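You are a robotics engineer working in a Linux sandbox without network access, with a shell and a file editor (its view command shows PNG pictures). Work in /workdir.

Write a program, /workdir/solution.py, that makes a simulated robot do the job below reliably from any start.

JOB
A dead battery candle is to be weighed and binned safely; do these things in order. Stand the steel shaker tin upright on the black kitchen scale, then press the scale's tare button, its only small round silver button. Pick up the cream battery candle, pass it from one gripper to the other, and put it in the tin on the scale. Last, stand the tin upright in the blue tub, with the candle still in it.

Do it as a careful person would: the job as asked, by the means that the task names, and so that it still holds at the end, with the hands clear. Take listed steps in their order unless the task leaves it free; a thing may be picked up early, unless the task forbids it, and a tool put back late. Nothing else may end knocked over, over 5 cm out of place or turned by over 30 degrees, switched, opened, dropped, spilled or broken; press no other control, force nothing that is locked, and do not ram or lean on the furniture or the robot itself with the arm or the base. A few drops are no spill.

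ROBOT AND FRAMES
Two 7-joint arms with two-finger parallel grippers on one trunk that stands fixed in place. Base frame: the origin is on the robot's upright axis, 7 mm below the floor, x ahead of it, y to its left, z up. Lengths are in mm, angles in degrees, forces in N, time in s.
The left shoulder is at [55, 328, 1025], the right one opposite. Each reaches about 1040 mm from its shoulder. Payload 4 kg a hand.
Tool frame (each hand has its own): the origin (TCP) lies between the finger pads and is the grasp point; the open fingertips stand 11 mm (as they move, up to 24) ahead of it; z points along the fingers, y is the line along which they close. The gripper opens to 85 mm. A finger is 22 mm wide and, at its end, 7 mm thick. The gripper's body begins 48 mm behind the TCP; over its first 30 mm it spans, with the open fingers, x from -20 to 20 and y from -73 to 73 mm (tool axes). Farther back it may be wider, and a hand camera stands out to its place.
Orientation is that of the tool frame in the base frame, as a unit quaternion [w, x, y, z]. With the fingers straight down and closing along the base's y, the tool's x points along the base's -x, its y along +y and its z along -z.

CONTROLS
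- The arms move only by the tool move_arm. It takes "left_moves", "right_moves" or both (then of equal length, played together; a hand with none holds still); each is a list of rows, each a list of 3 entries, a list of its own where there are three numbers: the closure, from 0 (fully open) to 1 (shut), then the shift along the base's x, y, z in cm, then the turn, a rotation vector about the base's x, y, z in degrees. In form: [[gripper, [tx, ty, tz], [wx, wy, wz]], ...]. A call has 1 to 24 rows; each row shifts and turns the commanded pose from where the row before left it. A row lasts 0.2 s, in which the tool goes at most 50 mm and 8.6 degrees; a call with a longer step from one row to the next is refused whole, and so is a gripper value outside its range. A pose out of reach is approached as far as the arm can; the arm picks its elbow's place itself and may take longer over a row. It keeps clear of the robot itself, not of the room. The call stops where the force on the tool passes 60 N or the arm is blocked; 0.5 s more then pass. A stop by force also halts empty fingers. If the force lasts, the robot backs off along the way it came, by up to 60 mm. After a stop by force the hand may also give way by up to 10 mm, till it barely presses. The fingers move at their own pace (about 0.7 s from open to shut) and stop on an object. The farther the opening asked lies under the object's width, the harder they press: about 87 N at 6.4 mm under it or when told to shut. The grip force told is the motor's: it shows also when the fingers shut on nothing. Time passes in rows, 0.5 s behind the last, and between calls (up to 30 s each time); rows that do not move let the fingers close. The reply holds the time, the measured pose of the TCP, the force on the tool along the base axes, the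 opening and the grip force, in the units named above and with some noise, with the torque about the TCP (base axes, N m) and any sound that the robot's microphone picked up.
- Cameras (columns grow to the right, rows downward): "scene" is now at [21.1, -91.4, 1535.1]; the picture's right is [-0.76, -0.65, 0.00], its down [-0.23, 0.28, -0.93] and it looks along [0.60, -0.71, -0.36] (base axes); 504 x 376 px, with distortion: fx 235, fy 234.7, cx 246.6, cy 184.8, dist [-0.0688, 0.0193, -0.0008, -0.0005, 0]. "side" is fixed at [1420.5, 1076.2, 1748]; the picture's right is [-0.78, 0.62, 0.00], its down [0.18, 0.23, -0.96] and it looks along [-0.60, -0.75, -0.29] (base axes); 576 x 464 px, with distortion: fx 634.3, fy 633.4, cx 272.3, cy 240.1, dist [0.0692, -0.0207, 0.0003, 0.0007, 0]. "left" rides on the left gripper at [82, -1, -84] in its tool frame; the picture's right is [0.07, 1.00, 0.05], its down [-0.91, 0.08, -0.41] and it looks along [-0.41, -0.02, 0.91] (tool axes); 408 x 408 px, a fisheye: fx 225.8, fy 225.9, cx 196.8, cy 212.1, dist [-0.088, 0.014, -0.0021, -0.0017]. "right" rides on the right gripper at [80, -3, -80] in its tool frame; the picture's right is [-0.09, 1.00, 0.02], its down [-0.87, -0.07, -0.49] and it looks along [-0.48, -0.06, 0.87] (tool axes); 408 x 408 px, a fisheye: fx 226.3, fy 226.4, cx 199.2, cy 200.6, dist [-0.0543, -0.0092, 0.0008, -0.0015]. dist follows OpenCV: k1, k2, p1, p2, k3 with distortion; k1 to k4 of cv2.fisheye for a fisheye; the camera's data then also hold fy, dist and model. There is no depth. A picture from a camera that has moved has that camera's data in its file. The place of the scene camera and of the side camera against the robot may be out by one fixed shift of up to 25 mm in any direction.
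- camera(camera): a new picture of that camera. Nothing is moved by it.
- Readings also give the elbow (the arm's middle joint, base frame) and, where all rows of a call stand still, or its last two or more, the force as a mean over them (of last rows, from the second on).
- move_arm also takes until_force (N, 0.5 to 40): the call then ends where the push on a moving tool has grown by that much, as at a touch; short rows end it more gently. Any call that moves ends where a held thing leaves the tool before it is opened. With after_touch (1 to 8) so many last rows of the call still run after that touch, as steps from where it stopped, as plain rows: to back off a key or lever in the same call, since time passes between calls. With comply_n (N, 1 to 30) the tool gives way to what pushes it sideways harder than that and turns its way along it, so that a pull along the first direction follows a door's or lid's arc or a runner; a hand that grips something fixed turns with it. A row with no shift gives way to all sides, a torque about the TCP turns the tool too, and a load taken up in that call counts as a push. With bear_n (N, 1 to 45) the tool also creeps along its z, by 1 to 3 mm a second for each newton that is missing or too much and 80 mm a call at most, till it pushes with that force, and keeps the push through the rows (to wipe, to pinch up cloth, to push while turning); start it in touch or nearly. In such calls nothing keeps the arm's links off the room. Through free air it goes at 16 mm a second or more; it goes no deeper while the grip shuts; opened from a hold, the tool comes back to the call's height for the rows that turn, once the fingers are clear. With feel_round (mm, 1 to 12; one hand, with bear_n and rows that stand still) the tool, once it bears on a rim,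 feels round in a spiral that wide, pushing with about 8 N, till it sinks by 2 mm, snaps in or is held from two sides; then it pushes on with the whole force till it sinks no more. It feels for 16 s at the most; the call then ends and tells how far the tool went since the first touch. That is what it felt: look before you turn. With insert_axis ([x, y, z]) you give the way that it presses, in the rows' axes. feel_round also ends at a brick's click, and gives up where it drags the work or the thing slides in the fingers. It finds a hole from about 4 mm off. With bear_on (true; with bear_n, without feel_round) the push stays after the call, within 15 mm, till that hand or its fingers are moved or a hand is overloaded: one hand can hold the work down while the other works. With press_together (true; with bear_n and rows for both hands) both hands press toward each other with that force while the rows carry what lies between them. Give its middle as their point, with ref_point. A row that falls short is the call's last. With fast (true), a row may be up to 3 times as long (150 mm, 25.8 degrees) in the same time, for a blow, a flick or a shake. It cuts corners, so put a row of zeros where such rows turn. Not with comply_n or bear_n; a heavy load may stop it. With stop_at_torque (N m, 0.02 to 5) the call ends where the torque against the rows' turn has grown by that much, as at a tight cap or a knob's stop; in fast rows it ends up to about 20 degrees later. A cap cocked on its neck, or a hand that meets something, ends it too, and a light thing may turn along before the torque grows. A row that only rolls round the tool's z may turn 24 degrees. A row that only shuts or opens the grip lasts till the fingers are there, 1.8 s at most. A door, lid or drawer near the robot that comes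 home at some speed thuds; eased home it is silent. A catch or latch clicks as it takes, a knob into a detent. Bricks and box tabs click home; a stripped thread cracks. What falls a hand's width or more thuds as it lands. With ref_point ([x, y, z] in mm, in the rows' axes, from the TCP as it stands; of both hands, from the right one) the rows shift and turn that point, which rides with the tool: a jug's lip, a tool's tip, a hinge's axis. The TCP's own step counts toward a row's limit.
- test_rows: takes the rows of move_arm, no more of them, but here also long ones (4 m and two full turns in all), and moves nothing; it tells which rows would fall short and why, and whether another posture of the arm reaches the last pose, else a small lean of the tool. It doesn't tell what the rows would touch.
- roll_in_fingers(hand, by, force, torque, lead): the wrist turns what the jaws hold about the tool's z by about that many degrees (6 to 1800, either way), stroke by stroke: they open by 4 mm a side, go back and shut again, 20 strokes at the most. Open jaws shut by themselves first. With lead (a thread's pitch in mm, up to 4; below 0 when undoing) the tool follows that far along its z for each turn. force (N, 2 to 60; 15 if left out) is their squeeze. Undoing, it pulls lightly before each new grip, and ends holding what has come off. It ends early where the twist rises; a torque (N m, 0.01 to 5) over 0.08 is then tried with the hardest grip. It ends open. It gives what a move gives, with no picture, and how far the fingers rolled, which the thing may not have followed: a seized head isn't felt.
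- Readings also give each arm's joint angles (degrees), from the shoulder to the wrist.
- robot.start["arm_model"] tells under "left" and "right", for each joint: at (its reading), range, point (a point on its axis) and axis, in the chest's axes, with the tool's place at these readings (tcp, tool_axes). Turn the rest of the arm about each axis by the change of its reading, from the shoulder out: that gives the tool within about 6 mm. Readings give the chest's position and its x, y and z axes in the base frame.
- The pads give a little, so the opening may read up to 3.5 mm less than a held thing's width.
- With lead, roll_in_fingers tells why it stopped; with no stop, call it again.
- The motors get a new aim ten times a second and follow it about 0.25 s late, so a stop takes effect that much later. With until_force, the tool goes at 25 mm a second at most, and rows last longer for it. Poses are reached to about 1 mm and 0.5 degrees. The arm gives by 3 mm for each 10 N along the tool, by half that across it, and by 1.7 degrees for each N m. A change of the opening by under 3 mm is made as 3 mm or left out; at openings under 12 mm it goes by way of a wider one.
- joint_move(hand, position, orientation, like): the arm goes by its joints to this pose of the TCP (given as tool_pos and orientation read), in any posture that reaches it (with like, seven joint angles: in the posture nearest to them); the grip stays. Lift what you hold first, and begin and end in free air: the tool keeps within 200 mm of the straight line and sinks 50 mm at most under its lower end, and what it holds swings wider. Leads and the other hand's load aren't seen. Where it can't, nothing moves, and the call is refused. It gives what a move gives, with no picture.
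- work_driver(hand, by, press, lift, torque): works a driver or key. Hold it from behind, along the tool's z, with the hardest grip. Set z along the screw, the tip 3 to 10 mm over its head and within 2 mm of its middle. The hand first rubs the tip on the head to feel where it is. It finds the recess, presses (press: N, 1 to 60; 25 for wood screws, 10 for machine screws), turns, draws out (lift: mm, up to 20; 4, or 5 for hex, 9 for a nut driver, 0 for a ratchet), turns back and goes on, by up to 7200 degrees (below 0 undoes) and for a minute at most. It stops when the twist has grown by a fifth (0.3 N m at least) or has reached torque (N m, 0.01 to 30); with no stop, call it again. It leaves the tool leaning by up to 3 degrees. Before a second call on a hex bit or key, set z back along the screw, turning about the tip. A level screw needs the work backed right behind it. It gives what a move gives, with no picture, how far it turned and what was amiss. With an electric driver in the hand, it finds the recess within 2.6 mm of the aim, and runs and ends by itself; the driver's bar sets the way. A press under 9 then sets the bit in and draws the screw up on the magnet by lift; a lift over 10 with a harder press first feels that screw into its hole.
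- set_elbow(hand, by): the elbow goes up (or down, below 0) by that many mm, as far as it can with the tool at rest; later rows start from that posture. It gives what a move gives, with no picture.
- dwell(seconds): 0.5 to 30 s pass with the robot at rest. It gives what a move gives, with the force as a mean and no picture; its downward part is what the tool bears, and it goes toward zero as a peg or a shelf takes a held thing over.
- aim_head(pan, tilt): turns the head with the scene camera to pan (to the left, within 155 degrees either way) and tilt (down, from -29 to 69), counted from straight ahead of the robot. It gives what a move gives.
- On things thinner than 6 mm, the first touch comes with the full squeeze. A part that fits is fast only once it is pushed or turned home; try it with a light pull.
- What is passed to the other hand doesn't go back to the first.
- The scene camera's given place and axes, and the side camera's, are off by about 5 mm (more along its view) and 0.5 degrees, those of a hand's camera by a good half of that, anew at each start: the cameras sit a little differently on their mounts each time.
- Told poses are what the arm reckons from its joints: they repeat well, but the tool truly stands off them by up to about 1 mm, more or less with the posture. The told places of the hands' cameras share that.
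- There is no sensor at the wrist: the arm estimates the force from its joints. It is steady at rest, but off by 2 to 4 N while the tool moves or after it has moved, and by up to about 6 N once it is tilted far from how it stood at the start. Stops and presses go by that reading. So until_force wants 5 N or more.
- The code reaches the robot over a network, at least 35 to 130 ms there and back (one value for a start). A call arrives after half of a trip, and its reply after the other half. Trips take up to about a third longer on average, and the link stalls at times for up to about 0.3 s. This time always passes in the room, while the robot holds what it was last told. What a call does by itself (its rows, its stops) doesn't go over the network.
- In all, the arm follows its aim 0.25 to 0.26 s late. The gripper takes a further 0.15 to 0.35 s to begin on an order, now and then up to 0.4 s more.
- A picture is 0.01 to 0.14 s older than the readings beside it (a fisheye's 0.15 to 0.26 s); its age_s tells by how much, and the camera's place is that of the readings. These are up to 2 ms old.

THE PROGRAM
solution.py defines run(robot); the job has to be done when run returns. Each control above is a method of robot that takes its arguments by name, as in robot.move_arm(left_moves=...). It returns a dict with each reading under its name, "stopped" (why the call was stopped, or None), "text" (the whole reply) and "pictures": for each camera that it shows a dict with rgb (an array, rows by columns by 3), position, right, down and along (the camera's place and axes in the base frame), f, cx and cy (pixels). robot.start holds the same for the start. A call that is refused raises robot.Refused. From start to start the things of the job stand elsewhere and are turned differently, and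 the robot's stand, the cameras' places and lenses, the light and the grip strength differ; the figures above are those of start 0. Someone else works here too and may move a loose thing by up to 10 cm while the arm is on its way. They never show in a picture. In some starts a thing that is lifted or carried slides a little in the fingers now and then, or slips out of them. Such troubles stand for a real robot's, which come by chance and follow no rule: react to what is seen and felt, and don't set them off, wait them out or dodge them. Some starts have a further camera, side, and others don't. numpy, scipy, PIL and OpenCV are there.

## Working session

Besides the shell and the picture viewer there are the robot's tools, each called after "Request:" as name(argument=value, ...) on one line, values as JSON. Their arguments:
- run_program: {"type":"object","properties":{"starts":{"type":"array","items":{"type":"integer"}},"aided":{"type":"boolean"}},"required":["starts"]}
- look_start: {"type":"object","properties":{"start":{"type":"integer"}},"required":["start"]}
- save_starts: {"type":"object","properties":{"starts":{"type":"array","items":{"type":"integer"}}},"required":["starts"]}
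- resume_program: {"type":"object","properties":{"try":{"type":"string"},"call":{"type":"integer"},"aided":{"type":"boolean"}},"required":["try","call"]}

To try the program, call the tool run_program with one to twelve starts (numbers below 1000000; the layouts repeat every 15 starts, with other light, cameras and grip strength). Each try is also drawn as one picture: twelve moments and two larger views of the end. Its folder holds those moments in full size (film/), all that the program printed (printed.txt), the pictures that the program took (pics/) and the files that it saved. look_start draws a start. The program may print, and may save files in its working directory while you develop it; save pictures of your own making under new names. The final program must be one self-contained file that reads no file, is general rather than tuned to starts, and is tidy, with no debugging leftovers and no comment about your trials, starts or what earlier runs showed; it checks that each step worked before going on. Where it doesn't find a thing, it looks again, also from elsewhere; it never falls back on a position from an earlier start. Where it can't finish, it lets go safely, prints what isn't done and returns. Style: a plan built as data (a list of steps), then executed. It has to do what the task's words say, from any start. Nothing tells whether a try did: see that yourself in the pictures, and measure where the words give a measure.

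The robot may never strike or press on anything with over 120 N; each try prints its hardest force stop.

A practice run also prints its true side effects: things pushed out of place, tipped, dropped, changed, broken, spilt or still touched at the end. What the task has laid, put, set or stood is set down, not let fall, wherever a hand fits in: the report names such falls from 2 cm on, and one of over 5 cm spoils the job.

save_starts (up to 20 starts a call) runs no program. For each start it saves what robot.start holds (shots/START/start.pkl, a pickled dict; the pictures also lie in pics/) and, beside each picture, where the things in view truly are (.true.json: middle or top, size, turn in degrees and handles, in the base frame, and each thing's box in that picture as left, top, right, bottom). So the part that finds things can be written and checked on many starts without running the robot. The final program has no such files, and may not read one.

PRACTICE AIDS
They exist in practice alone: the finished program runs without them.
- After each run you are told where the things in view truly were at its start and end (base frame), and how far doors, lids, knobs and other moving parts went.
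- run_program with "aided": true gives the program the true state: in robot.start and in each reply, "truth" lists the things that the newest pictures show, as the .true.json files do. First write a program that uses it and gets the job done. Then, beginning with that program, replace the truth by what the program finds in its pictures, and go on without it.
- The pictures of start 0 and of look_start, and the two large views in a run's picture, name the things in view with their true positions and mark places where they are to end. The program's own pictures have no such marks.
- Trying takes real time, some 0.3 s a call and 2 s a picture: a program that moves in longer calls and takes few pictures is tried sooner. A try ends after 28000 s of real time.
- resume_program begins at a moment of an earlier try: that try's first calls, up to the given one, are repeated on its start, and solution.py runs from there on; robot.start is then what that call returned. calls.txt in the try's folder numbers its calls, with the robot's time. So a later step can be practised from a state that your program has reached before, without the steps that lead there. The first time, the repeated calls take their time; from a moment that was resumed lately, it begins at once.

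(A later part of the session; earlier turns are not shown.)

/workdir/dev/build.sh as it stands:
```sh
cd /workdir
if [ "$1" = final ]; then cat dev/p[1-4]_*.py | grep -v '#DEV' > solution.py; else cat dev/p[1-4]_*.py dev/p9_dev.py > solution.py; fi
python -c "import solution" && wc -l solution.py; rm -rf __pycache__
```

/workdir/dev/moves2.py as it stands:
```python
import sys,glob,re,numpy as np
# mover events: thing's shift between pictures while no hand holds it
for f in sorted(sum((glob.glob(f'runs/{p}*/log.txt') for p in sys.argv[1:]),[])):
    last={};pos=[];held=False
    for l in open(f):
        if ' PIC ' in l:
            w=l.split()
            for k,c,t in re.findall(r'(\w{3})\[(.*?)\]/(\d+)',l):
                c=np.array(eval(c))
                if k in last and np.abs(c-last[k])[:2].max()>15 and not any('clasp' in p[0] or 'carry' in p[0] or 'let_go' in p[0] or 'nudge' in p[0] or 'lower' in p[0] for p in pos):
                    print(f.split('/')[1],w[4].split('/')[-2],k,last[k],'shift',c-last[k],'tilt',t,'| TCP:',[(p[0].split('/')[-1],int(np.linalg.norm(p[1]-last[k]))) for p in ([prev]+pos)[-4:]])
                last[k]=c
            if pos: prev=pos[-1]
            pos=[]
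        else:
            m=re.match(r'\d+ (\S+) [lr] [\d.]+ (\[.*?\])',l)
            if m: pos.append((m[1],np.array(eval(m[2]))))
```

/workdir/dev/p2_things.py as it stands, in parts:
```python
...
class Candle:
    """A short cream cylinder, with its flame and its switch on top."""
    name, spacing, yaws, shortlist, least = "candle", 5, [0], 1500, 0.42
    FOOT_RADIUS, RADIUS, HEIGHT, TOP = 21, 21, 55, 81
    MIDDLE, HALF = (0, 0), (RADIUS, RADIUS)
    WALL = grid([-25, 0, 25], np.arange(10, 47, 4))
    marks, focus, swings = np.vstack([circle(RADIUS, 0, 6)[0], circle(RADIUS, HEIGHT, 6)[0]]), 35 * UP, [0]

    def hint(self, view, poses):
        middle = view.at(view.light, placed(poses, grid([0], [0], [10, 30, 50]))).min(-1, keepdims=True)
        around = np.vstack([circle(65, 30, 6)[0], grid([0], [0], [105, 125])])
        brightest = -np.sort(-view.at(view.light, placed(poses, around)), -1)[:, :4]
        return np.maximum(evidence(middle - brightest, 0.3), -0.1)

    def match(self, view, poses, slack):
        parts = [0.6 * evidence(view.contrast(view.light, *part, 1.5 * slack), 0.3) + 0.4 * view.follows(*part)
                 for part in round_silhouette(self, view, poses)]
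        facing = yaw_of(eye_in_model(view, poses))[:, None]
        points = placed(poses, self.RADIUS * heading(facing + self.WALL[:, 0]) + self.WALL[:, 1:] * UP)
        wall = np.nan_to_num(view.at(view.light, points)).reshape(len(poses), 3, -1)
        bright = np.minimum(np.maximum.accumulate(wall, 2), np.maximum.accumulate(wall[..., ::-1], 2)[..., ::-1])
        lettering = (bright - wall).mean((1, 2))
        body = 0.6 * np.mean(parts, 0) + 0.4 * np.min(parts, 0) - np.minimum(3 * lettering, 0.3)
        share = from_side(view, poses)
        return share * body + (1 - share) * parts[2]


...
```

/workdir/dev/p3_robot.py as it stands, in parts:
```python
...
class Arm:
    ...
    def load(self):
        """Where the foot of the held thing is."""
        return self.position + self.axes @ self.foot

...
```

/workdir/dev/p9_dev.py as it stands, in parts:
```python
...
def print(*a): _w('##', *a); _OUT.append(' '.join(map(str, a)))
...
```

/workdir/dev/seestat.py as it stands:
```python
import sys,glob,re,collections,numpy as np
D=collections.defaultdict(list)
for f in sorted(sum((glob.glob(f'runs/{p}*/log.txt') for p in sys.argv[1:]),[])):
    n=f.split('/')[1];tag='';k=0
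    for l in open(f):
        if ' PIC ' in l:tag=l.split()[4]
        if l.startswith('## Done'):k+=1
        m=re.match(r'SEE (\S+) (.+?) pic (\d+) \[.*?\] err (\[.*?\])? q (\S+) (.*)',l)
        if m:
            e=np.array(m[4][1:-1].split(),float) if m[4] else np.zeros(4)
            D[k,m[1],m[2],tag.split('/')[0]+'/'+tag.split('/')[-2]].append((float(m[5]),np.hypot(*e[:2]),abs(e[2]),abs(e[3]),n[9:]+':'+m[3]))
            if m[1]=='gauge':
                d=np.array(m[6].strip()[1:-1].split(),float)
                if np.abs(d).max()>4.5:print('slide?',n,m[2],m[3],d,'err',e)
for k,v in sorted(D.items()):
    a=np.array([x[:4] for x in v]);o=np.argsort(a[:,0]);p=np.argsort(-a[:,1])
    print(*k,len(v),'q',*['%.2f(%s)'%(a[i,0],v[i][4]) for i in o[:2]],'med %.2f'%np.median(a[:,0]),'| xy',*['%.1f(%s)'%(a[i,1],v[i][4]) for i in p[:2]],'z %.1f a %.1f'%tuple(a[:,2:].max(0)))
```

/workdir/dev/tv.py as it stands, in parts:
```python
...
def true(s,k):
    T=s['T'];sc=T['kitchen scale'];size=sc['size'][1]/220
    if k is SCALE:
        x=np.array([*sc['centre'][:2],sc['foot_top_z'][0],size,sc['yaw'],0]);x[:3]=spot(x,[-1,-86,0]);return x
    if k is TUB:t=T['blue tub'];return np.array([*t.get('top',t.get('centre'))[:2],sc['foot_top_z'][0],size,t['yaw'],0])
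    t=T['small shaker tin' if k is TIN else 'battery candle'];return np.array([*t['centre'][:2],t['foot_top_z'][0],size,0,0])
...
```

```bash
cd /workdir && python -c "
import json
d=json.load(open('shots/0/pics/000_scene.true.json'))
print(str(d)[:1500])"
```

```text
{'time_s': 0.0, 'things': [{'name': 'small shaker tin', 'centre': [428.0, -933.0, 1147.0], 'size': [82.0, 82.0, 137.0], 'yaw': 160.0, 'tilt': 0, 'foot_top_z': [1079.0, 1216.0], 'box': [294, 193, 312, 213]}, {'name': 'kitchen scale pan', 'top': [504.0, -756.0, 1098.0], 'size': [153.0, 147.0], 'yaw': -149.0}, {'name': 'kitchen scale tare button', 'centre': [398.0, -692.0, 1099.0], 'handles': [[398.0, -692.0, 1100.0]], 'moves': 'slides', 'axis': [0.0, 0.0, -1.0], 'now': -0.0, 'shut_open': [0.0, 2.0]}, {'name': 'battery candle', 'centre': [684.0, -413.0, 1121.0], 'size': [44.0, 44.0, 84.0], 'yaw': 61.0, 'tilt': 0, 'foot_top_z': [1079.0, 1163.0], 'box': [150, 223, 166, 247]}, {'name': 'kitchen scale', 'centre': [494.0, -740.0, 1088.0], 'size': [179.0, 231.0, 19.0], 'yaw': -149.0, 'tilt': 0, 'foot_top_z': [1079.0, 1098.0], 'box': [234, 205, 286, 239]}]}
```

```bash
cd /workdir && sed -i 's/= 21, 21, 55, 81/= 21, 21, 55, 80/' dev/p2_things.py && cat dev/p[1-4]_*.py dev/p8_faults.py dev/p9_dev.py > solution.py
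```

```text
(no output)
```

Request:
run_program(starts=[55,53,56,46,51,45], aided=true)

```text
start 55: the program ran to its end; ended at 344 s after 268 calls; force stops 0; side effects: none; picture: runs/018_start55/film.png
truly, at the start (base frame, mm): small shaker tin middle [811.0, -414.0, 1031.0], turned -41.0 degrees; kitchen scale pan top [836.0, -200.0, 987.0], turned -97.0 degrees; kitchen scale tare button middle [732.0, -240.0, 988.0], slid to -0.0 (shut 0.0, open 2.0); battery candle middle [730.0, 82.0, 1008.0], turned -147.0 degrees; blue tub top [777.0, -785.0, 974.0], turned -6.0 degrees
truly, at the end (base frame, mm): small shaker tin middle [770.0, -782.0, 1035.0], turned -68.0 degrees; kitchen scale pan top [836.0, -200.0, 987.0], turned -97.0 degrees; kitchen scale tare button middle [732.0, -240.0, 988.0], slid to -0.0 (shut 0.0, open 2.0); battery candle middle [767.0, -783.0, 1015.0], turned 108.0 degrees; blue tub top [777.0, -785.0, 974.0], turned -6.0 degrees; blue tub middle [777.0, -785.0, 1003.0], turned -6.0 degrees
truly, parts that move: kitchen scale tare button slides from 0 (shut) to 2 (open) mm: -0 at the start, -0 to 1.8 on the way, -0 at the end; first candle button slides from 0 (shut) to 3 (open) mm: -0 at the start, -0 to -0 on the way, -0 at the end
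FAULT base_moved 8 steps 268 calls 60 pics 343.8 s

start 53: the program ran to its end; ended at 419 s after 336 calls; force stops 0; side effects: none; picture: runs/018_start53/film.png
truly, at the start (base frame, mm): small shaker tin middle [784.0, -309.0, 1121.0], turned -68.0 degrees; kitchen scale pan top [904.0, -94.0, 1072.0], turned -92.0 degrees; kitchen scale tare button middle [794.0, -146.0, 1073.0], slid to -0.0 (shut 0.0, open 2.0); battery candle middle [953.0, 258.0, 1095.0], turned -116.0 degrees
truly, at the end (base frame, mm): small shaker tin middle [910.0, -653.0, 1125.0], turned -102.0 degrees; kitchen scale pan top [905.0, -86.0, 1072.0], turned -95.0 degrees; kitchen scale tare button middle [793.0, -134.0, 1073.0], slid to -0.0 (shut 0.0, open 2.0); battery candle middle [913.0, -656.0, 1103.0], turned 175.0 degrees
truly, parts that move: kitchen scale tare button slides from 0 (shut) to 2 (open) mm: -0 at the start, -0 to 2.1 on the way, -0 at the end; first candle button slides from 0 (shut) to 3 (open) mm: -0 at the start, -0 to -0 on the way, -0 at the end
FAULT drop_tin
Trying to stand the tin on the scale: the tin has left the right hand 8 steps 336 calls 71 pics 418.7 s

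start 56: the program ran to its end; ended at 523 s after 421 calls; force stops 0; side effects: none; picture: runs/018_start56/film.png
truly, at the start (base frame, mm): small shaker tin middle [832.0, -435.0, 1015.0], turned 73.0 degrees; kitchen scale pan top [859.0, -219.0, 970.0], turned -83.0 degrees; kitchen scale tare button middle [769.0, -282.0, 971.0], slid to -0.0 (shut 0.0, open 2.0); battery candle middle [860.0, 143.0, 991.0], turned 143.0 degrees
truly, at the end (base frame, mm): small shaker tin middle [855.0, -598.0, 1018.0], turned 108.0 degrees; kitchen scale pan top [859.0, -219.0, 970.0], turned -83.0 degrees; kitchen scale tare button middle [769.0, -282.0, 971.0], slid to -0.0 (shut 0.0, open 2.0); battery candle middle [857.0, -598.0, 999.0], turned 40.0 degrees; blue tub top [864.0, -601.0, 957.0], turned 177.0 degrees; first candle button middle [863.0, -605.0, 1016.0], slid to -0.0 (shut 0.0, open 3.0); blue tub middle [864.0, -601.0, 986.0], turned 177.0 degrees
truly, parts that move: kitchen scale tare button slides from 0 (shut) to 2 (open) mm: -0 at the start, -0 to 1.2 on the way, -0 at the end; first candle button slides from 0 (shut) to 3 (open) mm: -0 at the start, -0 to -0 on the way, -0 at the end
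FAULT tin_off
Trying to put the candle in the tin: the tin is no longer seen where it was 9 steps 421 calls 89 pics 523.3 s

start 46: the program ran to its end; ended at 380 s after 274 calls; force stops 0; side effects: none; picture: runs/018_start46/film.png
truly, at the start (base frame, mm): small shaker tin middle [877.0, -306.0, 1030.0], turned 170.0 degrees; kitchen scale pan top [988.0, -86.0, 985.0], turned -95.0 degrees; battery candle middle [919.0, 327.0, 1006.0], turned 43.0 degrees; blue tub top [950.0, -588.0, 972.0], turned 117.0 degrees
truly, at the end (base frame, mm): small shaker tin middle [931.0, -586.0, 1034.0], turned 153.0 degrees; kitchen scale pan top [988.0, -86.0, 985.0], turned -95.0 degrees; kitchen scale tare button middle [885.0, -129.0, 986.0], slid to -0.0 (shut 0.0, open 2.0); battery candle middle [929.0, -586.0, 1014.0], turned -58.0 degrees
truly, parts that move: kitchen scale tare button slides from 0 (shut) to 2 (open) mm: -0 at the start, -0 to 1.6 on the way, -0 at the end; first candle button slides from 0 (shut) to 3 (open) mm: -0 at the start, -0 to -0 on the way, -0 at the end
FAULT None 8 steps 274 calls 60 pics 379.6 s

start 51: the program ran to its end; ended at 378 s after 272 calls; force stops 0; side effects: none; picture: runs/018_start51/film.png
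truly, at the start (base frame, mm): small shaker tin middle [911.0, -362.0, 1153.0], turned -53.0 degrees; kitchen scale pan top [993.0, -100.0, 1103.0], turned -100.0 degrees; kitchen scale tare button middle [873.0, -138.0, 1104.0], slid to -0.0 (shut 0.0, open 2.0); battery candle middle [950.0, 386.0, 1126.0], turned -92.0 degrees
truly, at the end (base frame, mm): small shaker tin middle [912.0, -596.0, 1157.0], turned -65.0 degrees; kitchen scale pan top [993.0, -100.0, 1103.0], turned -100.0 degrees; kitchen scale tare button middle [873.0, -138.0, 1104.0], slid to -0.0 (shut 0.0, open 2.0); battery candle middle [910.0, -597.0, 1134.0], turned 135.0 degrees
truly, parts that move: kitchen scale tare button slides from 0 (shut) to 2 (open) mm: -0 at the start, -0 to 0.2 on the way, -0 at the end; first candle button slides from 0 (shut) to 3 (open) mm: -0 at the start, -0 to -0 on the way, -0 at the end
FAULT None 8 steps 272 calls 60 pics 377.6 s

start 45: the program ran to its end; ended at 382 s after 299 calls; force stops 0; side effects: none; picture: runs/018_start45/film.png
truly, at the start (base frame, mm): small shaker tin middle [428.0, -933.0, 1147.0], turned 160.0 degrees; kitchen scale pan top [504.0, -756.0, 1098.0], turned -149.0 degrees; battery candle middle [684.0, -413.0, 1121.0], turned 61.0 degrees; first candle button middle [693.0, -418.0, 1140.0], slid to -0.0 (shut 0.0, open 3.0); kitchen scale middle [494.0, -740.0, 1088.0], turned -149.0 degrees
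truly, at the end (base frame, mm): small shaker tin middle [116.0, -1032.0, 1151.0], turned 138.0 degrees; kitchen scale pan top [504.0, -756.0, 1098.0], turned -149.0 degrees; battery candle middle [115.0, -1035.0, 1129.0], turned -48.0 degrees; syrup bottle middle [416.0, -1048.0, 1210.0], turned -156.0 degrees; kitchen scale middle [494.0, -740.0, 1088.0], turned -149.0 degrees; first candle button middle [107.0, -1042.0, 1149.0], slid to -0.0 (shut 0.0, open 3.0); blue tub middle [115.0, -1033.0, 1115.0], turned 91.0 degrees; bitters bottle middle [577.0, -941.0, 1158.0], turned -100.0 degrees; syrup bottle middle [509.0, -1097.0, 1210.0], turned -69.0 degrees; bitters bottle middle [639.0, -883.0, 1158.0], turned -138.0 degrees
truly, parts that move: first candle button slides from 0 (shut) to 3 (open) mm: -0 at the start, -0 to -0 on the way, -0 at the end; kitchen scale tare button slides from 0 (shut) to 2 (open) mm: -0 at the start, -0 to -0 on the way, -0 at the end
FAULT None
Trying to stand the tin on the scale: the tin is no longer seen where it was 8 steps 299 calls 65 pics 381.9 s
```

```bash
cd /workdir && export OMP_NUM_THREADS=1; python dev/seestat.py 018 | cut -c1-200 | head -40; python dev/moves2.py 018 | cut -c1-200; sh dev/build.sh
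```

```text
slide? 018_start53 tin 19 [  4.2   1.4 -42.5   0.1] err [ 2.1  0.5  2.1 -0.1]
slide? 018_start53 tin 33 [ -1.7  -1.  -21.1   1.1] err [-1.3 -0.8  3.6  1.3]
slide? 018_start55 tin 53 [10.8  1.8 -0.4 -6.2] err [12.9  3.3 -2.1 -6.2]
slide? 018_start55 tin 54 [-10.9   1.2   1.7   6.2] err [-5.6  2.4  4.  12.5]
0 counter blue tub find_things/find_things 6 q 0.58(45:3) 0.61(51:3) med 0.67 | xy 1.3(45:3) 0.0(46:3) z 3.6 a 0.4
0 scale0 scale find_things/survey 6 q 0.51(45:6) 0.53(56:6) med 0.55 | xy 4.1(53:6) 2.7(55:6) z 5.2 a 0.7
0 scale1 scale find_things/inspect 6 q 0.54(56:8) 0.57(45:8) med 0.57 | xy 3.1(46:8) 2.6(53:8) z 2.5 a 0.5
0 seek blue tub find_things/inspect 6 q 0.71(45:8) 0.73(51:8) med 0.78 | xy 7.8(46:8) 5.9(45:8) z 6.5 a 1.6
0 seek candle find_things/inspect 6 q 0.59(53:8) 0.63(46:8) med 0.64 | xy 6.0(53:8) 5.6(46:8) z 5.7 a 0.0
0 seek tin find_things/inspect 6 q 0.50(46:8) 0.50(55:8) med 0.53 | xy 5.7(46:8) 2.4(55:8) z 3.8 a 0.0
1 clasp tin stand_tin/reach_for 7 q 21.30(55:17) 32.60(46:17) med 39.60 | xy 2.6(55:17) 1.7(46:17) z 2.5 a 0.0
1 confirm tin stand_tin/reach_for 36 q 0.08(45:13) 0.58(53:28) med 0.65 | xy 78.4(45:13) 3.6(55:15) z 2.5 a 0.0
1 gauge tin stand_tin/haul 20 q 0.59(53:30) 0.59(53:29) med 0.61 | xy 2.4(55:19) 2.2(56:22) z 4.1 a 1.3
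1 seek scale stand_tin/inspect 14 q 0.38(56:24) 0.39(55:24) med 0.57 | xy 2.9(46:24) 2.8(46:12) z 6.5 a 1.5
1 seek scale stand_tin/stand_tin 6 q 0.44(53:32) 0.45(56:21) med 0.48 | xy 4.6(46:21) 3.8(45:26) z 2.5 a 1.2
1 seek tin stand_tin/inspect 14 q 0.55(51:24) 0.56(55:24) med 0.61 | xy 2.9(53:35) 2.8(55:10) z 4.4 a 0.0
2 confirm scale press_tare/press_tare 6 q 0.44(56:27) 0.47(53:38) med 0.48 | xy 1.8(46:27) 1.6(53:38) z 2.5 a 0.5
2 digits scale press_tare/read_digits 6 q 0.45(56:28) 0.47(45:33) med 0.48 | xy 1.5(46:28) 1.2(55:28) z 2.5 a 0.9
2 seek scale press_tare/inspect 6 q 0.46(45:31) 0.46(56:26) med 0.50 | xy 3.1(46:26) 1.9(51:26) z 4.0 a 0.5
2 seek tin press_tare/inspect 6 q 0.53(55:26) 0.54(51:26) med 0.56 | xy 3.2(53:37) 2.8(55:26) z 3.9 a 0.0
3 clasp candle pick_up_candle/reach_for 5 q 16.30(55:35) 26.30(46:35) med 34.80 | xy 2.1(46:35) 1.6(45:40) z 2.5 a 0.0
3 clasp tin f/reach_for 1 q 34.00(56:33) med 34.00 | xy 0.4(56:33) z 0.0 a 0.0
3 confirm candle pick_up_candle/reach_for 25 q 0.62(51:34) 0.63(45:39) med 0.68 | xy 3.3(46:32) 3.0(46:33) z 2.5 a 0.0
3 confirm tin f/reach_for 5 q 0.58(56:33) 0.61(56:32) med 0.63 | xy 1.4(56:32) 1.3(56:33) z 0.0 a 0.0
3 seek candle pick_up_candle/inspect 5 q 0.58(55:30) 0.67(53:41) med 0.72 | xy 2.4(46:30) 1.2(45:35) z 1.2 a 0.0
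3 turn candle pick_up_candle/inspect 5 q 0.00(45:35) 0.00(46:30) med 0.00 | xy 2.6(46:30) 1.3(53:41) z 2.5 a 0.0
4 clasp candle pass_candle/pass_candle 5 q 17.50(55:37) 31.70(46:37) med 33.40 | xy 1.6(55:37) 1.1(46:37) z 3.0 a 0.7
4 clasp candle pick_up_candle/reach_for 1 q 24.30(56:40) med 24.30 | xy 1.5(56:40) z 0.9 a 0.0
4 confirm candle pick_up_candle/reach_for 5 q 0.70(56:39) 0.70(56:38) med 0.71 | xy 2.8(56:37) 2.7(56:38) z 0.9 a 0.0
4 gauge candle pass_candle/pass_candle 5 q 0.50(46:37) 0.51(53:48) med 0.59 | xy 1.7(46:37) 1.6(55:37) z 3.0 a 0.7
4 seek candle pick_up_candle/inspect 1 q 0.73(56:35) med 0.73 | xy 1.1(56:35) z 0.3 a 0.0
4 turn candle pick_up_candle/inspect 1 q 0.00(56:35) med 0.00 | xy 1.4(56:35) z 0.9 a 0.0
5 clasp candle pass_candle/pass_candle 1 q 27.80(56:42) med 27.80 | xy 0.6(56:42) z 0.3 a 0.0
5 confirm tin put_candle_in_tin/lower_into_tin 10 q 0.42(46:40) 0.48(55:40) med 0.51 | xy 5.0(46:40) 4.4(55:40) z 2.2 a 0.0
5 digits scale put_candle_in_tin/read_digits 5 q 0.40(53:52) 0.42(45:46) med 0.46 | xy 2.3(46:41) 1.3(55:41) z 2.5 a 1.7
5 gauge candle pass_candle/pass_candle 1 q 0.50(56:42) med 0.50 | xy 0.6(56:42) z 0.7 a 0.0
5 seek scale put_candle_in_tin/inspect 5 q 0.39(55:43) 0.40(53:54) med 0.44 | xy 3.9(46:43) 3.5(55:43) z 6.3 a 1.0
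5 seek tin put_candle_in_tin/inspect 5 q 0.51(51:43) 0.54(55:43) med 0.55 | xy 2.5(55:43) 2.2(46:43) z 4.2 a 0.0
6 clasp candle <genexpr>/reach_for 1 q 30.20(56:66) med 30.20 | xy 0.9(56:66) z 0.9 a 0.0
6 clasp tin <genexpr>/reach_for 1 q 35.90(56:52) med 35.90 | xy 0.9(56:52) z 0.9 a 0.0
018_start45 reach_for tin [ 428 -933 1147] shift [ 41 -40   0] tilt 0 | TCP: [('travel', 434), ('travel', 170), ('glide', 128)]
018_start56 inspect dle [ 740 -340 1138] shift [-28 204   0] tilt 9 | TCP: [('travel', 25), ('travel', 207)]
018_start56 inspect dle [ 712 -136 1138] shift [ -48 -210   -1] tilt 1 | TCP: [('travel', 26), ('travel', 217)]
018_start56 inspect dle [ 664 -346 1137] shift [-28 198  -1] tilt 1 | TCP: [('travel', 26), ('travel', 201)]
1293 solution.py
```

Request:
run_program(starts=[100,101,102,103,104,105,106,107,108,109,110,111], aided=true)

```text
start 100: the program ran to its end; ended at 426 s after 321 calls; force stops 0; side effects: none; picture: runs/019_start100/film.png
truly, at the start (base frame, mm): small shaker tin middle [811.0, -414.0, 1031.0], turned -41.0 degrees; kitchen scale pan top [836.0, -200.0, 987.0], turned -97.0 degrees; kitchen scale tare button middle [732.0, -240.0, 988.0], slid to -0.0 (shut 0.0, open 2.0); battery candle middle [730.0, 82.0, 1008.0], turned -147.0 degrees; blue tub top [777.0, -785.0, 974.0], turned -7.0 degrees
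truly, at the end (base frame, mm): small shaker tin middle [762.0, -777.0, 1035.0], turned -177.0 degrees; kitchen scale pan top [836.0, -200.0, 987.0], turned -97.0 degrees; kitchen scale tare button middle [732.0, -240.0, 988.0], slid to -0.0 (shut 0.0, open 2.0); battery candle middle [764.0, -775.0, 1015.0], turned 108.0 degrees; blue tub top [777.0, -785.0, 974.0], turned -7.0 degrees; blue tub middle [777.0, -785.0, 1003.0], turned -7.0 degrees
truly, parts that move: kitchen scale tare button slides from 0 (shut) to 2 (open) mm: -0 at the start, -0 to 1.1 on the way, -0 at the end; first candle button slides from 0 (shut) to 3 (open) mm: -0 at the start, -0 to -0 on the way, -0 at the end
Trying to stand the tin on the scale: the tin has left the right hand 8 steps 321 calls 70 pics 425.7 s

start 101: the program ran to its end; ended at 349 s after 297 calls; force stops 0; side effects: none; picture: runs/019_start101/film.png
truly, at the start (base frame, mm): small shaker tin middle [832.0, -435.0, 1015.0], turned 73.0 degrees; kitchen scale pan top [859.0, -219.0, 970.0], turned -83.0 degrees; kitchen scale tare button middle [769.0, -282.0, 971.0], slid to -0.0 (shut 0.0, open 2.0); battery candle middle [860.0, 143.0, 991.0], turned 143.0 degrees; blue tub top [864.0, -601.0, 957.0], turned 177.0 degrees
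truly, at the end (base frame, mm): small shaker tin middle [858.0, -217.0, 1031.0], turned 75.0 degrees; kitchen scale pan top [859.0, -219.0, 970.0], turned -83.0 degrees; kitchen scale tare button middle [769.0, -282.0, 971.0], slid to -0.0 (shut 0.0, open 2.0); battery candle middle [812.0, 112.0, 991.0], turned 138.0 degrees; blue tub top [864.0, -601.0, 957.0], turned 177.0 degrees; first candle button middle [819.0, 119.0, 1008.0], slid to -0.0 (shut 0.0, open 3.0); three sided menu stand middle [1011.0, 131.0, 1050.0], turned 24.0 degrees; bitters bottle middle [983.0, -83.0, 1024.0], turned -70.0 degrees; kitchen scale middle [843.0, -221.0, 962.0], turned -83.0 degrees; bitters bottle middle [1076.0, -81.0, 1024.0], turned -48.0 degrees; bitters bottle middle [1001.0, -203.0, 1024.0], turned -3.0 degrees; bitters bottle middle [1119.0, 15.0, 1024.0], turned -103.0 degrees
truly, parts that move: kitchen scale tare button slides from 0 (shut) to 2 (open) mm: -0 at the start, -0 to 0.7 on the way, -0 at the end; first candle button slides from 0 (shut) to 3 (open) mm: -0 at the start, -0 to -0 on the way, -0 at the end
Trying to stand the tin on the scale: the tin doesn't sit as it should in the right hand
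Trying to pass the candle to the other hand: too little of the candle stands out of the left hand
While drawing back: the left arm stays 6 mm short of its aim
Trying to pick up the candle: it found no way there; nothing moved
Trying to pick up the candle: it found no way there; nothing moved
Trying to pick up the candle: it found no way there; nothing moved
Trying to pick up the candle: it found no way there; nothing moved
Trying to pick up the candle: it found no way there; nothing moved
Not done: pass the candle to the other hand; put the candle in the tin; stand the tin in the blue tub; take the hands clear 4 steps 292 calls 49 pics 349.2 s

start 102: the program ran to its end; ended at 401 s after 295 calls; force stops 0; side effects: none; picture: runs/019_start102/film.png
truly, at the start (base frame, mm): small shaker tin middle [901.0, -417.0, 1141.0], turned 164.0 degrees; kitchen scale pan top [890.0, -248.0, 1092.0], turned -76.0 degrees; kitchen scale tare button middle [799.0, -331.0, 1093.0], slid to -0.0 (shut 0.0, open 2.0); battery candle middle [878.0, 96.0, 1115.0], turned 86.0 degrees
truly, at the end (base frame, mm): small shaker tin middle [857.0, -759.0, 1145.0], turned 138.0 degrees; kitchen scale pan top [890.0, -248.0, 1092.0], turned -76.0 degrees; kitchen scale tare button middle [799.0, -331.0, 1093.0], slid to -0.0 (shut 0.0, open 2.0); battery candle middle [858.0, -763.0, 1123.0], turned -34.0 degrees
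truly, parts that move: kitchen scale tare button slides from 0 (shut) to 2 (open) mm: -0 at the start, -0 to -0 on the way, -0 at the end; first candle button slides from 0 (shut) to 3 (open) mm: -0 at the start, -0 to -0 on the way, -0 at the end
Trying to pick up the candle: the candle is no longer seen where it was 8 steps 295 calls 63 pics 400.5 s

start 103: the program ran to its end; ended at 366 s after 270 calls; force stops 0; side effects: none; picture: runs/019_start103/film.png
truly, at the start (base frame, mm): small shaker tin middle [827.0, -275.0, 992.0], turned -144.0 degrees; kitchen scale pan top [883.0, -71.0, 949.0], turned -78.0 degrees; kitchen scale tare button middle [800.0, -141.0, 950.0], slid to -0.0 (shut 0.0, open 2.0); battery candle middle [865.0, 255.0, 969.0], turned 79.0 degrees
truly, at the end (base frame, mm): small shaker tin middle [855.0, -527.0, 996.0], turned -161.0 degrees; kitchen scale pan top [883.0, -71.0, 949.0], turned -78.0 degrees; kitchen scale tare button middle [800.0, -141.0, 950.0], slid to -0.0 (shut 0.0, open 2.0); battery candle middle [855.0, -526.0, 977.0], turned -23.0 degrees; blue tub middle [867.0, -530.0, 965.0], turned -14.0 degrees
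truly, parts that move: kitchen scale tare button slides from 0 (shut) to 2 (open) mm: -0 at the start, -0 to 0.1 on the way, -0 at the end; first candle button slides from 0 (shut) to 3 (open) mm: -0 at the start, -0 to -0 on the way, -0 at the end
 8 steps 270 calls 60 pics 365.9 s

start 104: the program ran to its end; ended at 383 s after 270 calls; force stops 0; side effects: none; picture: runs/019_start104/film.png
truly, at the start (base frame, mm): small shaker tin middle [877.0, -240.0, 1154.0], turned 152.0 degrees; kitchen scale pan top [928.0, -63.0, 1104.0], turned -102.0 degrees; kitchen scale tare button middle [807.0, -97.0, 1105.0], slid to -0.0 (shut 0.0, open 2.0); battery candle middle [885.0, 132.0, 1128.0], turned 124.0 degrees
truly, at the end (base frame, mm): small shaker tin middle [911.0, -581.0, 1159.0], turned 131.0 degrees; kitchen scale pan top [928.0, -63.0, 1104.0], turned -102.0 degrees; kitchen scale tare button middle [807.0, -97.0, 1105.0], slid to -0.0 (shut 0.0, open 2.0); battery candle middle [906.0, -580.0, 1136.0], turned 44.0 degrees
truly, parts that move: kitchen scale tare button slides from 0 (shut) to 2 (open) mm: -0 at the start, -0 to 2.1 on the way, -0 at the end; first candle button slides from 0 (shut) to 3 (open) mm: -0 at the start, -0 to -0 on the way, -0 at the end
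 8 steps 270 calls 60 pics 382.9 s

start 105: the program ran to its end; ended at 357 s after 268 calls; force stops 0; side effects: none; picture: runs/019_start105/film.png
truly, at the start (base frame, mm): small shaker tin middle [428.0, -933.0, 1147.0], turned 160.0 degrees; kitchen scale pan top [504.0, -756.0, 1098.0], turned -149.0 degrees; kitchen scale tare button middle [398.0, -692.0, 1099.0], slid to -0.0 (shut 0.0, open 2.0); battery candle middle [684.0, -413.0, 1121.0], turned 61.0 degrees; blue tub top [115.0, -1033.0, 1083.0], turned 91.0 degrees; kitchen scale middle [494.0, -740.0, 1088.0], turned -149.0 degrees
truly, at the end (base frame, mm): small shaker tin middle [115.0, -1033.0, 1151.0], turned 126.0 degrees; kitchen scale pan top [504.0, -756.0, 1098.0], turned -149.0 degrees; kitchen scale tare button middle [398.0, -692.0, 1099.0], slid to -0.0 (shut 0.0, open 2.0); battery candle middle [115.0, -1031.0, 1129.0], turned -123.0 degrees; blue tub top [115.0, -1033.0, 1083.0], turned 91.0 degrees; syrup bottle middle [416.0, -1048.0, 1210.0], turned -156.0 degrees; blue tub middle [115.0, -1033.0, 1115.0], turned 91.0 degrees; kitchen scale middle [494.0, -740.0, 1088.0], turned -149.0 degrees; syrup bottle middle [509.0, -1097.0, 1210.0], turned -69.0 degrees; bitters bottle middle [577.0, -941.0, 1158.0], turned -100.0 degrees
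truly, parts that move: kitchen scale tare button slides from 0 (shut) to 2 (open) mm: -0 at the start, -0 to 2.1 on the way, -0 at the end; first candle button slides from 0 (shut) to 3 (open) mm: -0 at the start, -0 to -0 on the way, -0 at the end
 8 steps 268 calls 60 pics 356.5 s

start 106: the program ran to its end; ended at 374 s after 280 calls; force stops 0; side effects: none; picture: runs/019_start106/film.png
truly, at the start (base frame, mm): small shaker tin middle [877.0, -306.0, 1030.0], turned 170.0 degrees; kitchen scale pan top [988.0, -86.0, 985.0], turned -95.0 degrees; kitchen scale tare button middle [885.0, -129.0, 986.0], slid to -0.0 (shut 0.0, open 2.0); battery candle middle [919.0, 327.0, 1006.0], turned 43.0 degrees; blue tub top [950.0, -588.0, 972.0], turned 117.0 degrees
truly, at the end (base frame, mm): small shaker tin middle [929.0, -581.0, 1034.0], turned 150.0 degrees; kitchen scale pan top [988.0, -86.0, 985.0], turned -95.0 degrees; kitchen scale tare button middle [885.0, -129.0, 986.0], slid to -0.0 (shut 0.0, open 2.0); battery candle middle [930.0, -582.0, 1014.0], turned -59.0 degrees; first candle button middle [922.0, -587.0, 1031.0], slid to -0.0 (shut 0.0, open 3.0)
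truly, parts that move: kitchen scale tare button slides from 0 (shut) to 2 (open) mm: -0 at the start, -0 to 0.2 on the way, -0 at the end; first candle button slides from 0 (shut) to 3 (open) mm: -0 at the start, -0 to -0 on the way, -0 at the end
 8 steps 280 calls 60 pics 373.6 s

start 107: the program ran to its end; ended at 352 s after 268 calls; force stops 0; side effects: none; picture: runs/019_start107/film.png
truly, at the start (base frame, mm): small shaker tin middle [781.0, -393.0, 1105.0], turned 142.0 degrees; kitchen scale pan top [855.0, -195.0, 1056.0], turned -70.0 degrees; kitchen scale tare button middle [774.0, -284.0, 1057.0], slid to -0.0 (shut 0.0, open 2.0); battery candle middle [773.0, -2.0, 1079.0], turned -61.0 degrees
truly, at the end (base frame, mm): small shaker tin middle [809.0, -628.0, 1109.0], turned 127.0 degrees; kitchen scale pan top [855.0, -195.0, 1056.0], turned -70.0 degrees; kitchen scale tare button middle [774.0, -284.0, 1057.0], slid to -0.0 (shut 0.0, open 2.0); battery candle middle [812.0, -628.0, 1087.0], turned -172.0 degrees; first candle button middle [810.0, -618.0, 1106.0], slid to -0.0 (shut 0.0, open 3.0); blue tub middle [807.0, -629.0, 1074.0], turned 120.0 degrees
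truly, parts that move: kitchen scale tare button slides from 0 (shut) to 2 (open) mm: -0 at the start, -0 to 2.1 on the way, -0 at the end; first candle button slides from 0 (shut) to 3 (open) mm: -0 at the start, -0 to -0 on the way, -0 at the end
 8 steps 268 calls 60 pics 351.5 s

start 108: the program ran to its end; ended at 372 s after 274 calls; force stops 0; side effects: none; picture: runs/019_start108/film.png
truly, at the start (base frame, mm): small shaker tin middle [795.0, -448.0, 1165.0], turned 165.0 degrees; kitchen scale pan top [872.0, -248.0, 1115.0], turned -107.0 degrees; kitchen scale tare button middle [749.0, -273.0, 1116.0], slid to -0.0 (shut 0.0, open 2.0); battery candle middle [880.0, 174.0, 1138.0], turned 93.0 degrees
truly, at the end (base frame, mm): small shaker tin middle [829.0, -660.0, 1169.0], turned 151.0 degrees; kitchen scale pan top [872.0, -248.0, 1115.0], turned -107.0 degrees; kitchen scale tare button middle [749.0, -273.0, 1116.0], slid to -0.0 (shut 0.0, open 2.0); battery candle middle [825.0, -662.0, 1147.0], turned -21.0 degrees; first candle button middle [822.0, -672.0, 1167.0], slid to -0.0 (shut 0.0, open 3.0); blue tub middle [833.0, -663.0, 1133.0], turned 105.0 degrees
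truly, parts that move: kitchen scale tare button slides from 0 (shut) to 2 (open) mm: -0 at the start, -0 to 1.4 on the way, -0 at the end; first candle button slides from 0 (shut) to 3 (open) mm: -0 at the start, -0 to -0 on the way, -0 at the end
 8 steps 274 calls 60 pics 371.8 s

start 109: the program ran to its end; ended at 353 s after 270 calls; force stops 0; side effects: none; picture: runs/019_start109/film.png
truly, at the start (base frame, mm): small shaker tin middle [929.0, -260.0, 998.0], turned 36.0 degrees; kitchen scale pan top [898.0, -67.0, 954.0], turned -83.0 degrees; kitchen scale tare button middle [809.0, -129.0, 955.0], slid to -0.0 (shut 0.0, open 2.0); battery candle middle [929.0, 107.0, 975.0], turned 104.0 degrees; blue tub top [894.0, -395.0, 941.0], turned -92.0 degrees
truly, at the end (base frame, mm): small shaker tin middle [882.0, -392.0, 1002.0], turned 24.0 degrees; kitchen scale pan top [898.0, -67.0, 954.0], turned -83.0 degrees; kitchen scale tare button middle [809.0, -129.0, 955.0], slid to -0.0 (shut 0.0, open 2.0); battery candle middle [878.0, -392.0, 982.0], turned 23.0 degrees; blue tub top [894.0, -395.0, 941.0], turned -92.0 degrees
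truly, parts that move: kitchen scale tare button slides from 0 (shut) to 2 (open) mm: -0 at the start, -0 to 1.8 on the way, -0 at the end; first candle button slides from 0 (shut) to 3 (open) mm: -0 at the start, -0 to -0 on the way, -0 at the end
 8 steps 270 calls 60 pics 353.4 s

start 110: the program ran to its end; ended at 371 s after 303 calls; force stops 0; side effects: none; picture: runs/019_start110/film.png
truly, at the start (base frame, mm): small shaker tin middle [808.0, -386.0, 1002.0], turned -29.0 degrees; kitchen scale pan top [848.0, -182.0, 959.0], turned -96.0 degrees; kitchen scale tare button middle [747.0, -222.0, 960.0], slid to -0.0 (shut 0.0, open 2.0); battery candle middle [941.0, 63.0, 979.0], turned -87.0 degrees; blue tub top [816.0, -590.0, 946.0], turned 151.0 degrees
truly, at the end (base frame, mm): small shaker tin middle [812.0, -585.0, 1006.0], turned -36.0 degrees; kitchen scale pan top [848.0, -182.0, 959.0], turned -96.0 degrees; kitchen scale tare button middle [747.0, -222.0, 960.0], slid to -0.0 (shut 0.0, open 2.0); battery candle middle [816.0, -587.0, 987.0], turned 175.0 degrees; blue tub top [816.0, -590.0, 946.0], turned 151.0 degrees; first candle button middle [816.0, -578.0, 1004.0], slid to -0.0 (shut 0.0, open 3.0); blue tub middle [816.0, -590.0, 975.0], turned 151.0 degrees
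truly, parts that move: kitchen scale tare button slides from 0 (shut) to 2 (open) mm: -0 at the start, -0 to -0 on the way, -0 at the end; first candle button slides from 0 (shut) to 3 (open) mm: -0 at the start, -0 to -0 on the way, -0 at the end
Trying to stand the tin on the scale: the tin is no longer seen where it was 8 steps 303 calls 65 pics 370.8 s

start 111: the program ran to its end; ended at 384 s after 299 calls; force stops 0; side effects: none; picture: runs/019_start111/film.png
truly, at the start (base frame, mm): small shaker tin middle [911.0, -362.0, 1153.0], turned -53.0 degrees; kitchen scale pan top [993.0, -100.0, 1103.0], turned -100.0 degrees; kitchen scale tare button middle [873.0, -138.0, 1104.0], slid to -0.0 (shut 0.0, open 2.0); battery candle middle [950.0, 386.0, 1126.0], turned -92.0 degrees
truly, at the end (base frame, mm): small shaker tin middle [913.0, -598.0, 1157.0], turned -70.0 degrees; kitchen scale pan top [993.0, -100.0, 1103.0], turned -100.0 degrees; kitchen scale tare button middle [873.0, -138.0, 1104.0], slid to -0.0 (shut 0.0, open 2.0); battery candle middle [913.0, -600.0, 1134.0], turned 145.0 degrees; first candle button middle [919.0, -591.0, 1154.0], slid to -0.0 (shut 0.0, open 3.0)
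truly, parts that move: kitchen scale tare button slides from 0 (shut) to 2 (open) mm: -0 at the start, -0 to 2 on the way, -0 at the end; first candle button slides from 0 (shut) to 3 (open) mm: -0 at the start, -0 to -0 on the way, -0 at the end
Trying to stand the tin on the scale: the tin is no longer seen where it was 8 steps 299 calls 65 pics 383.5 s
```

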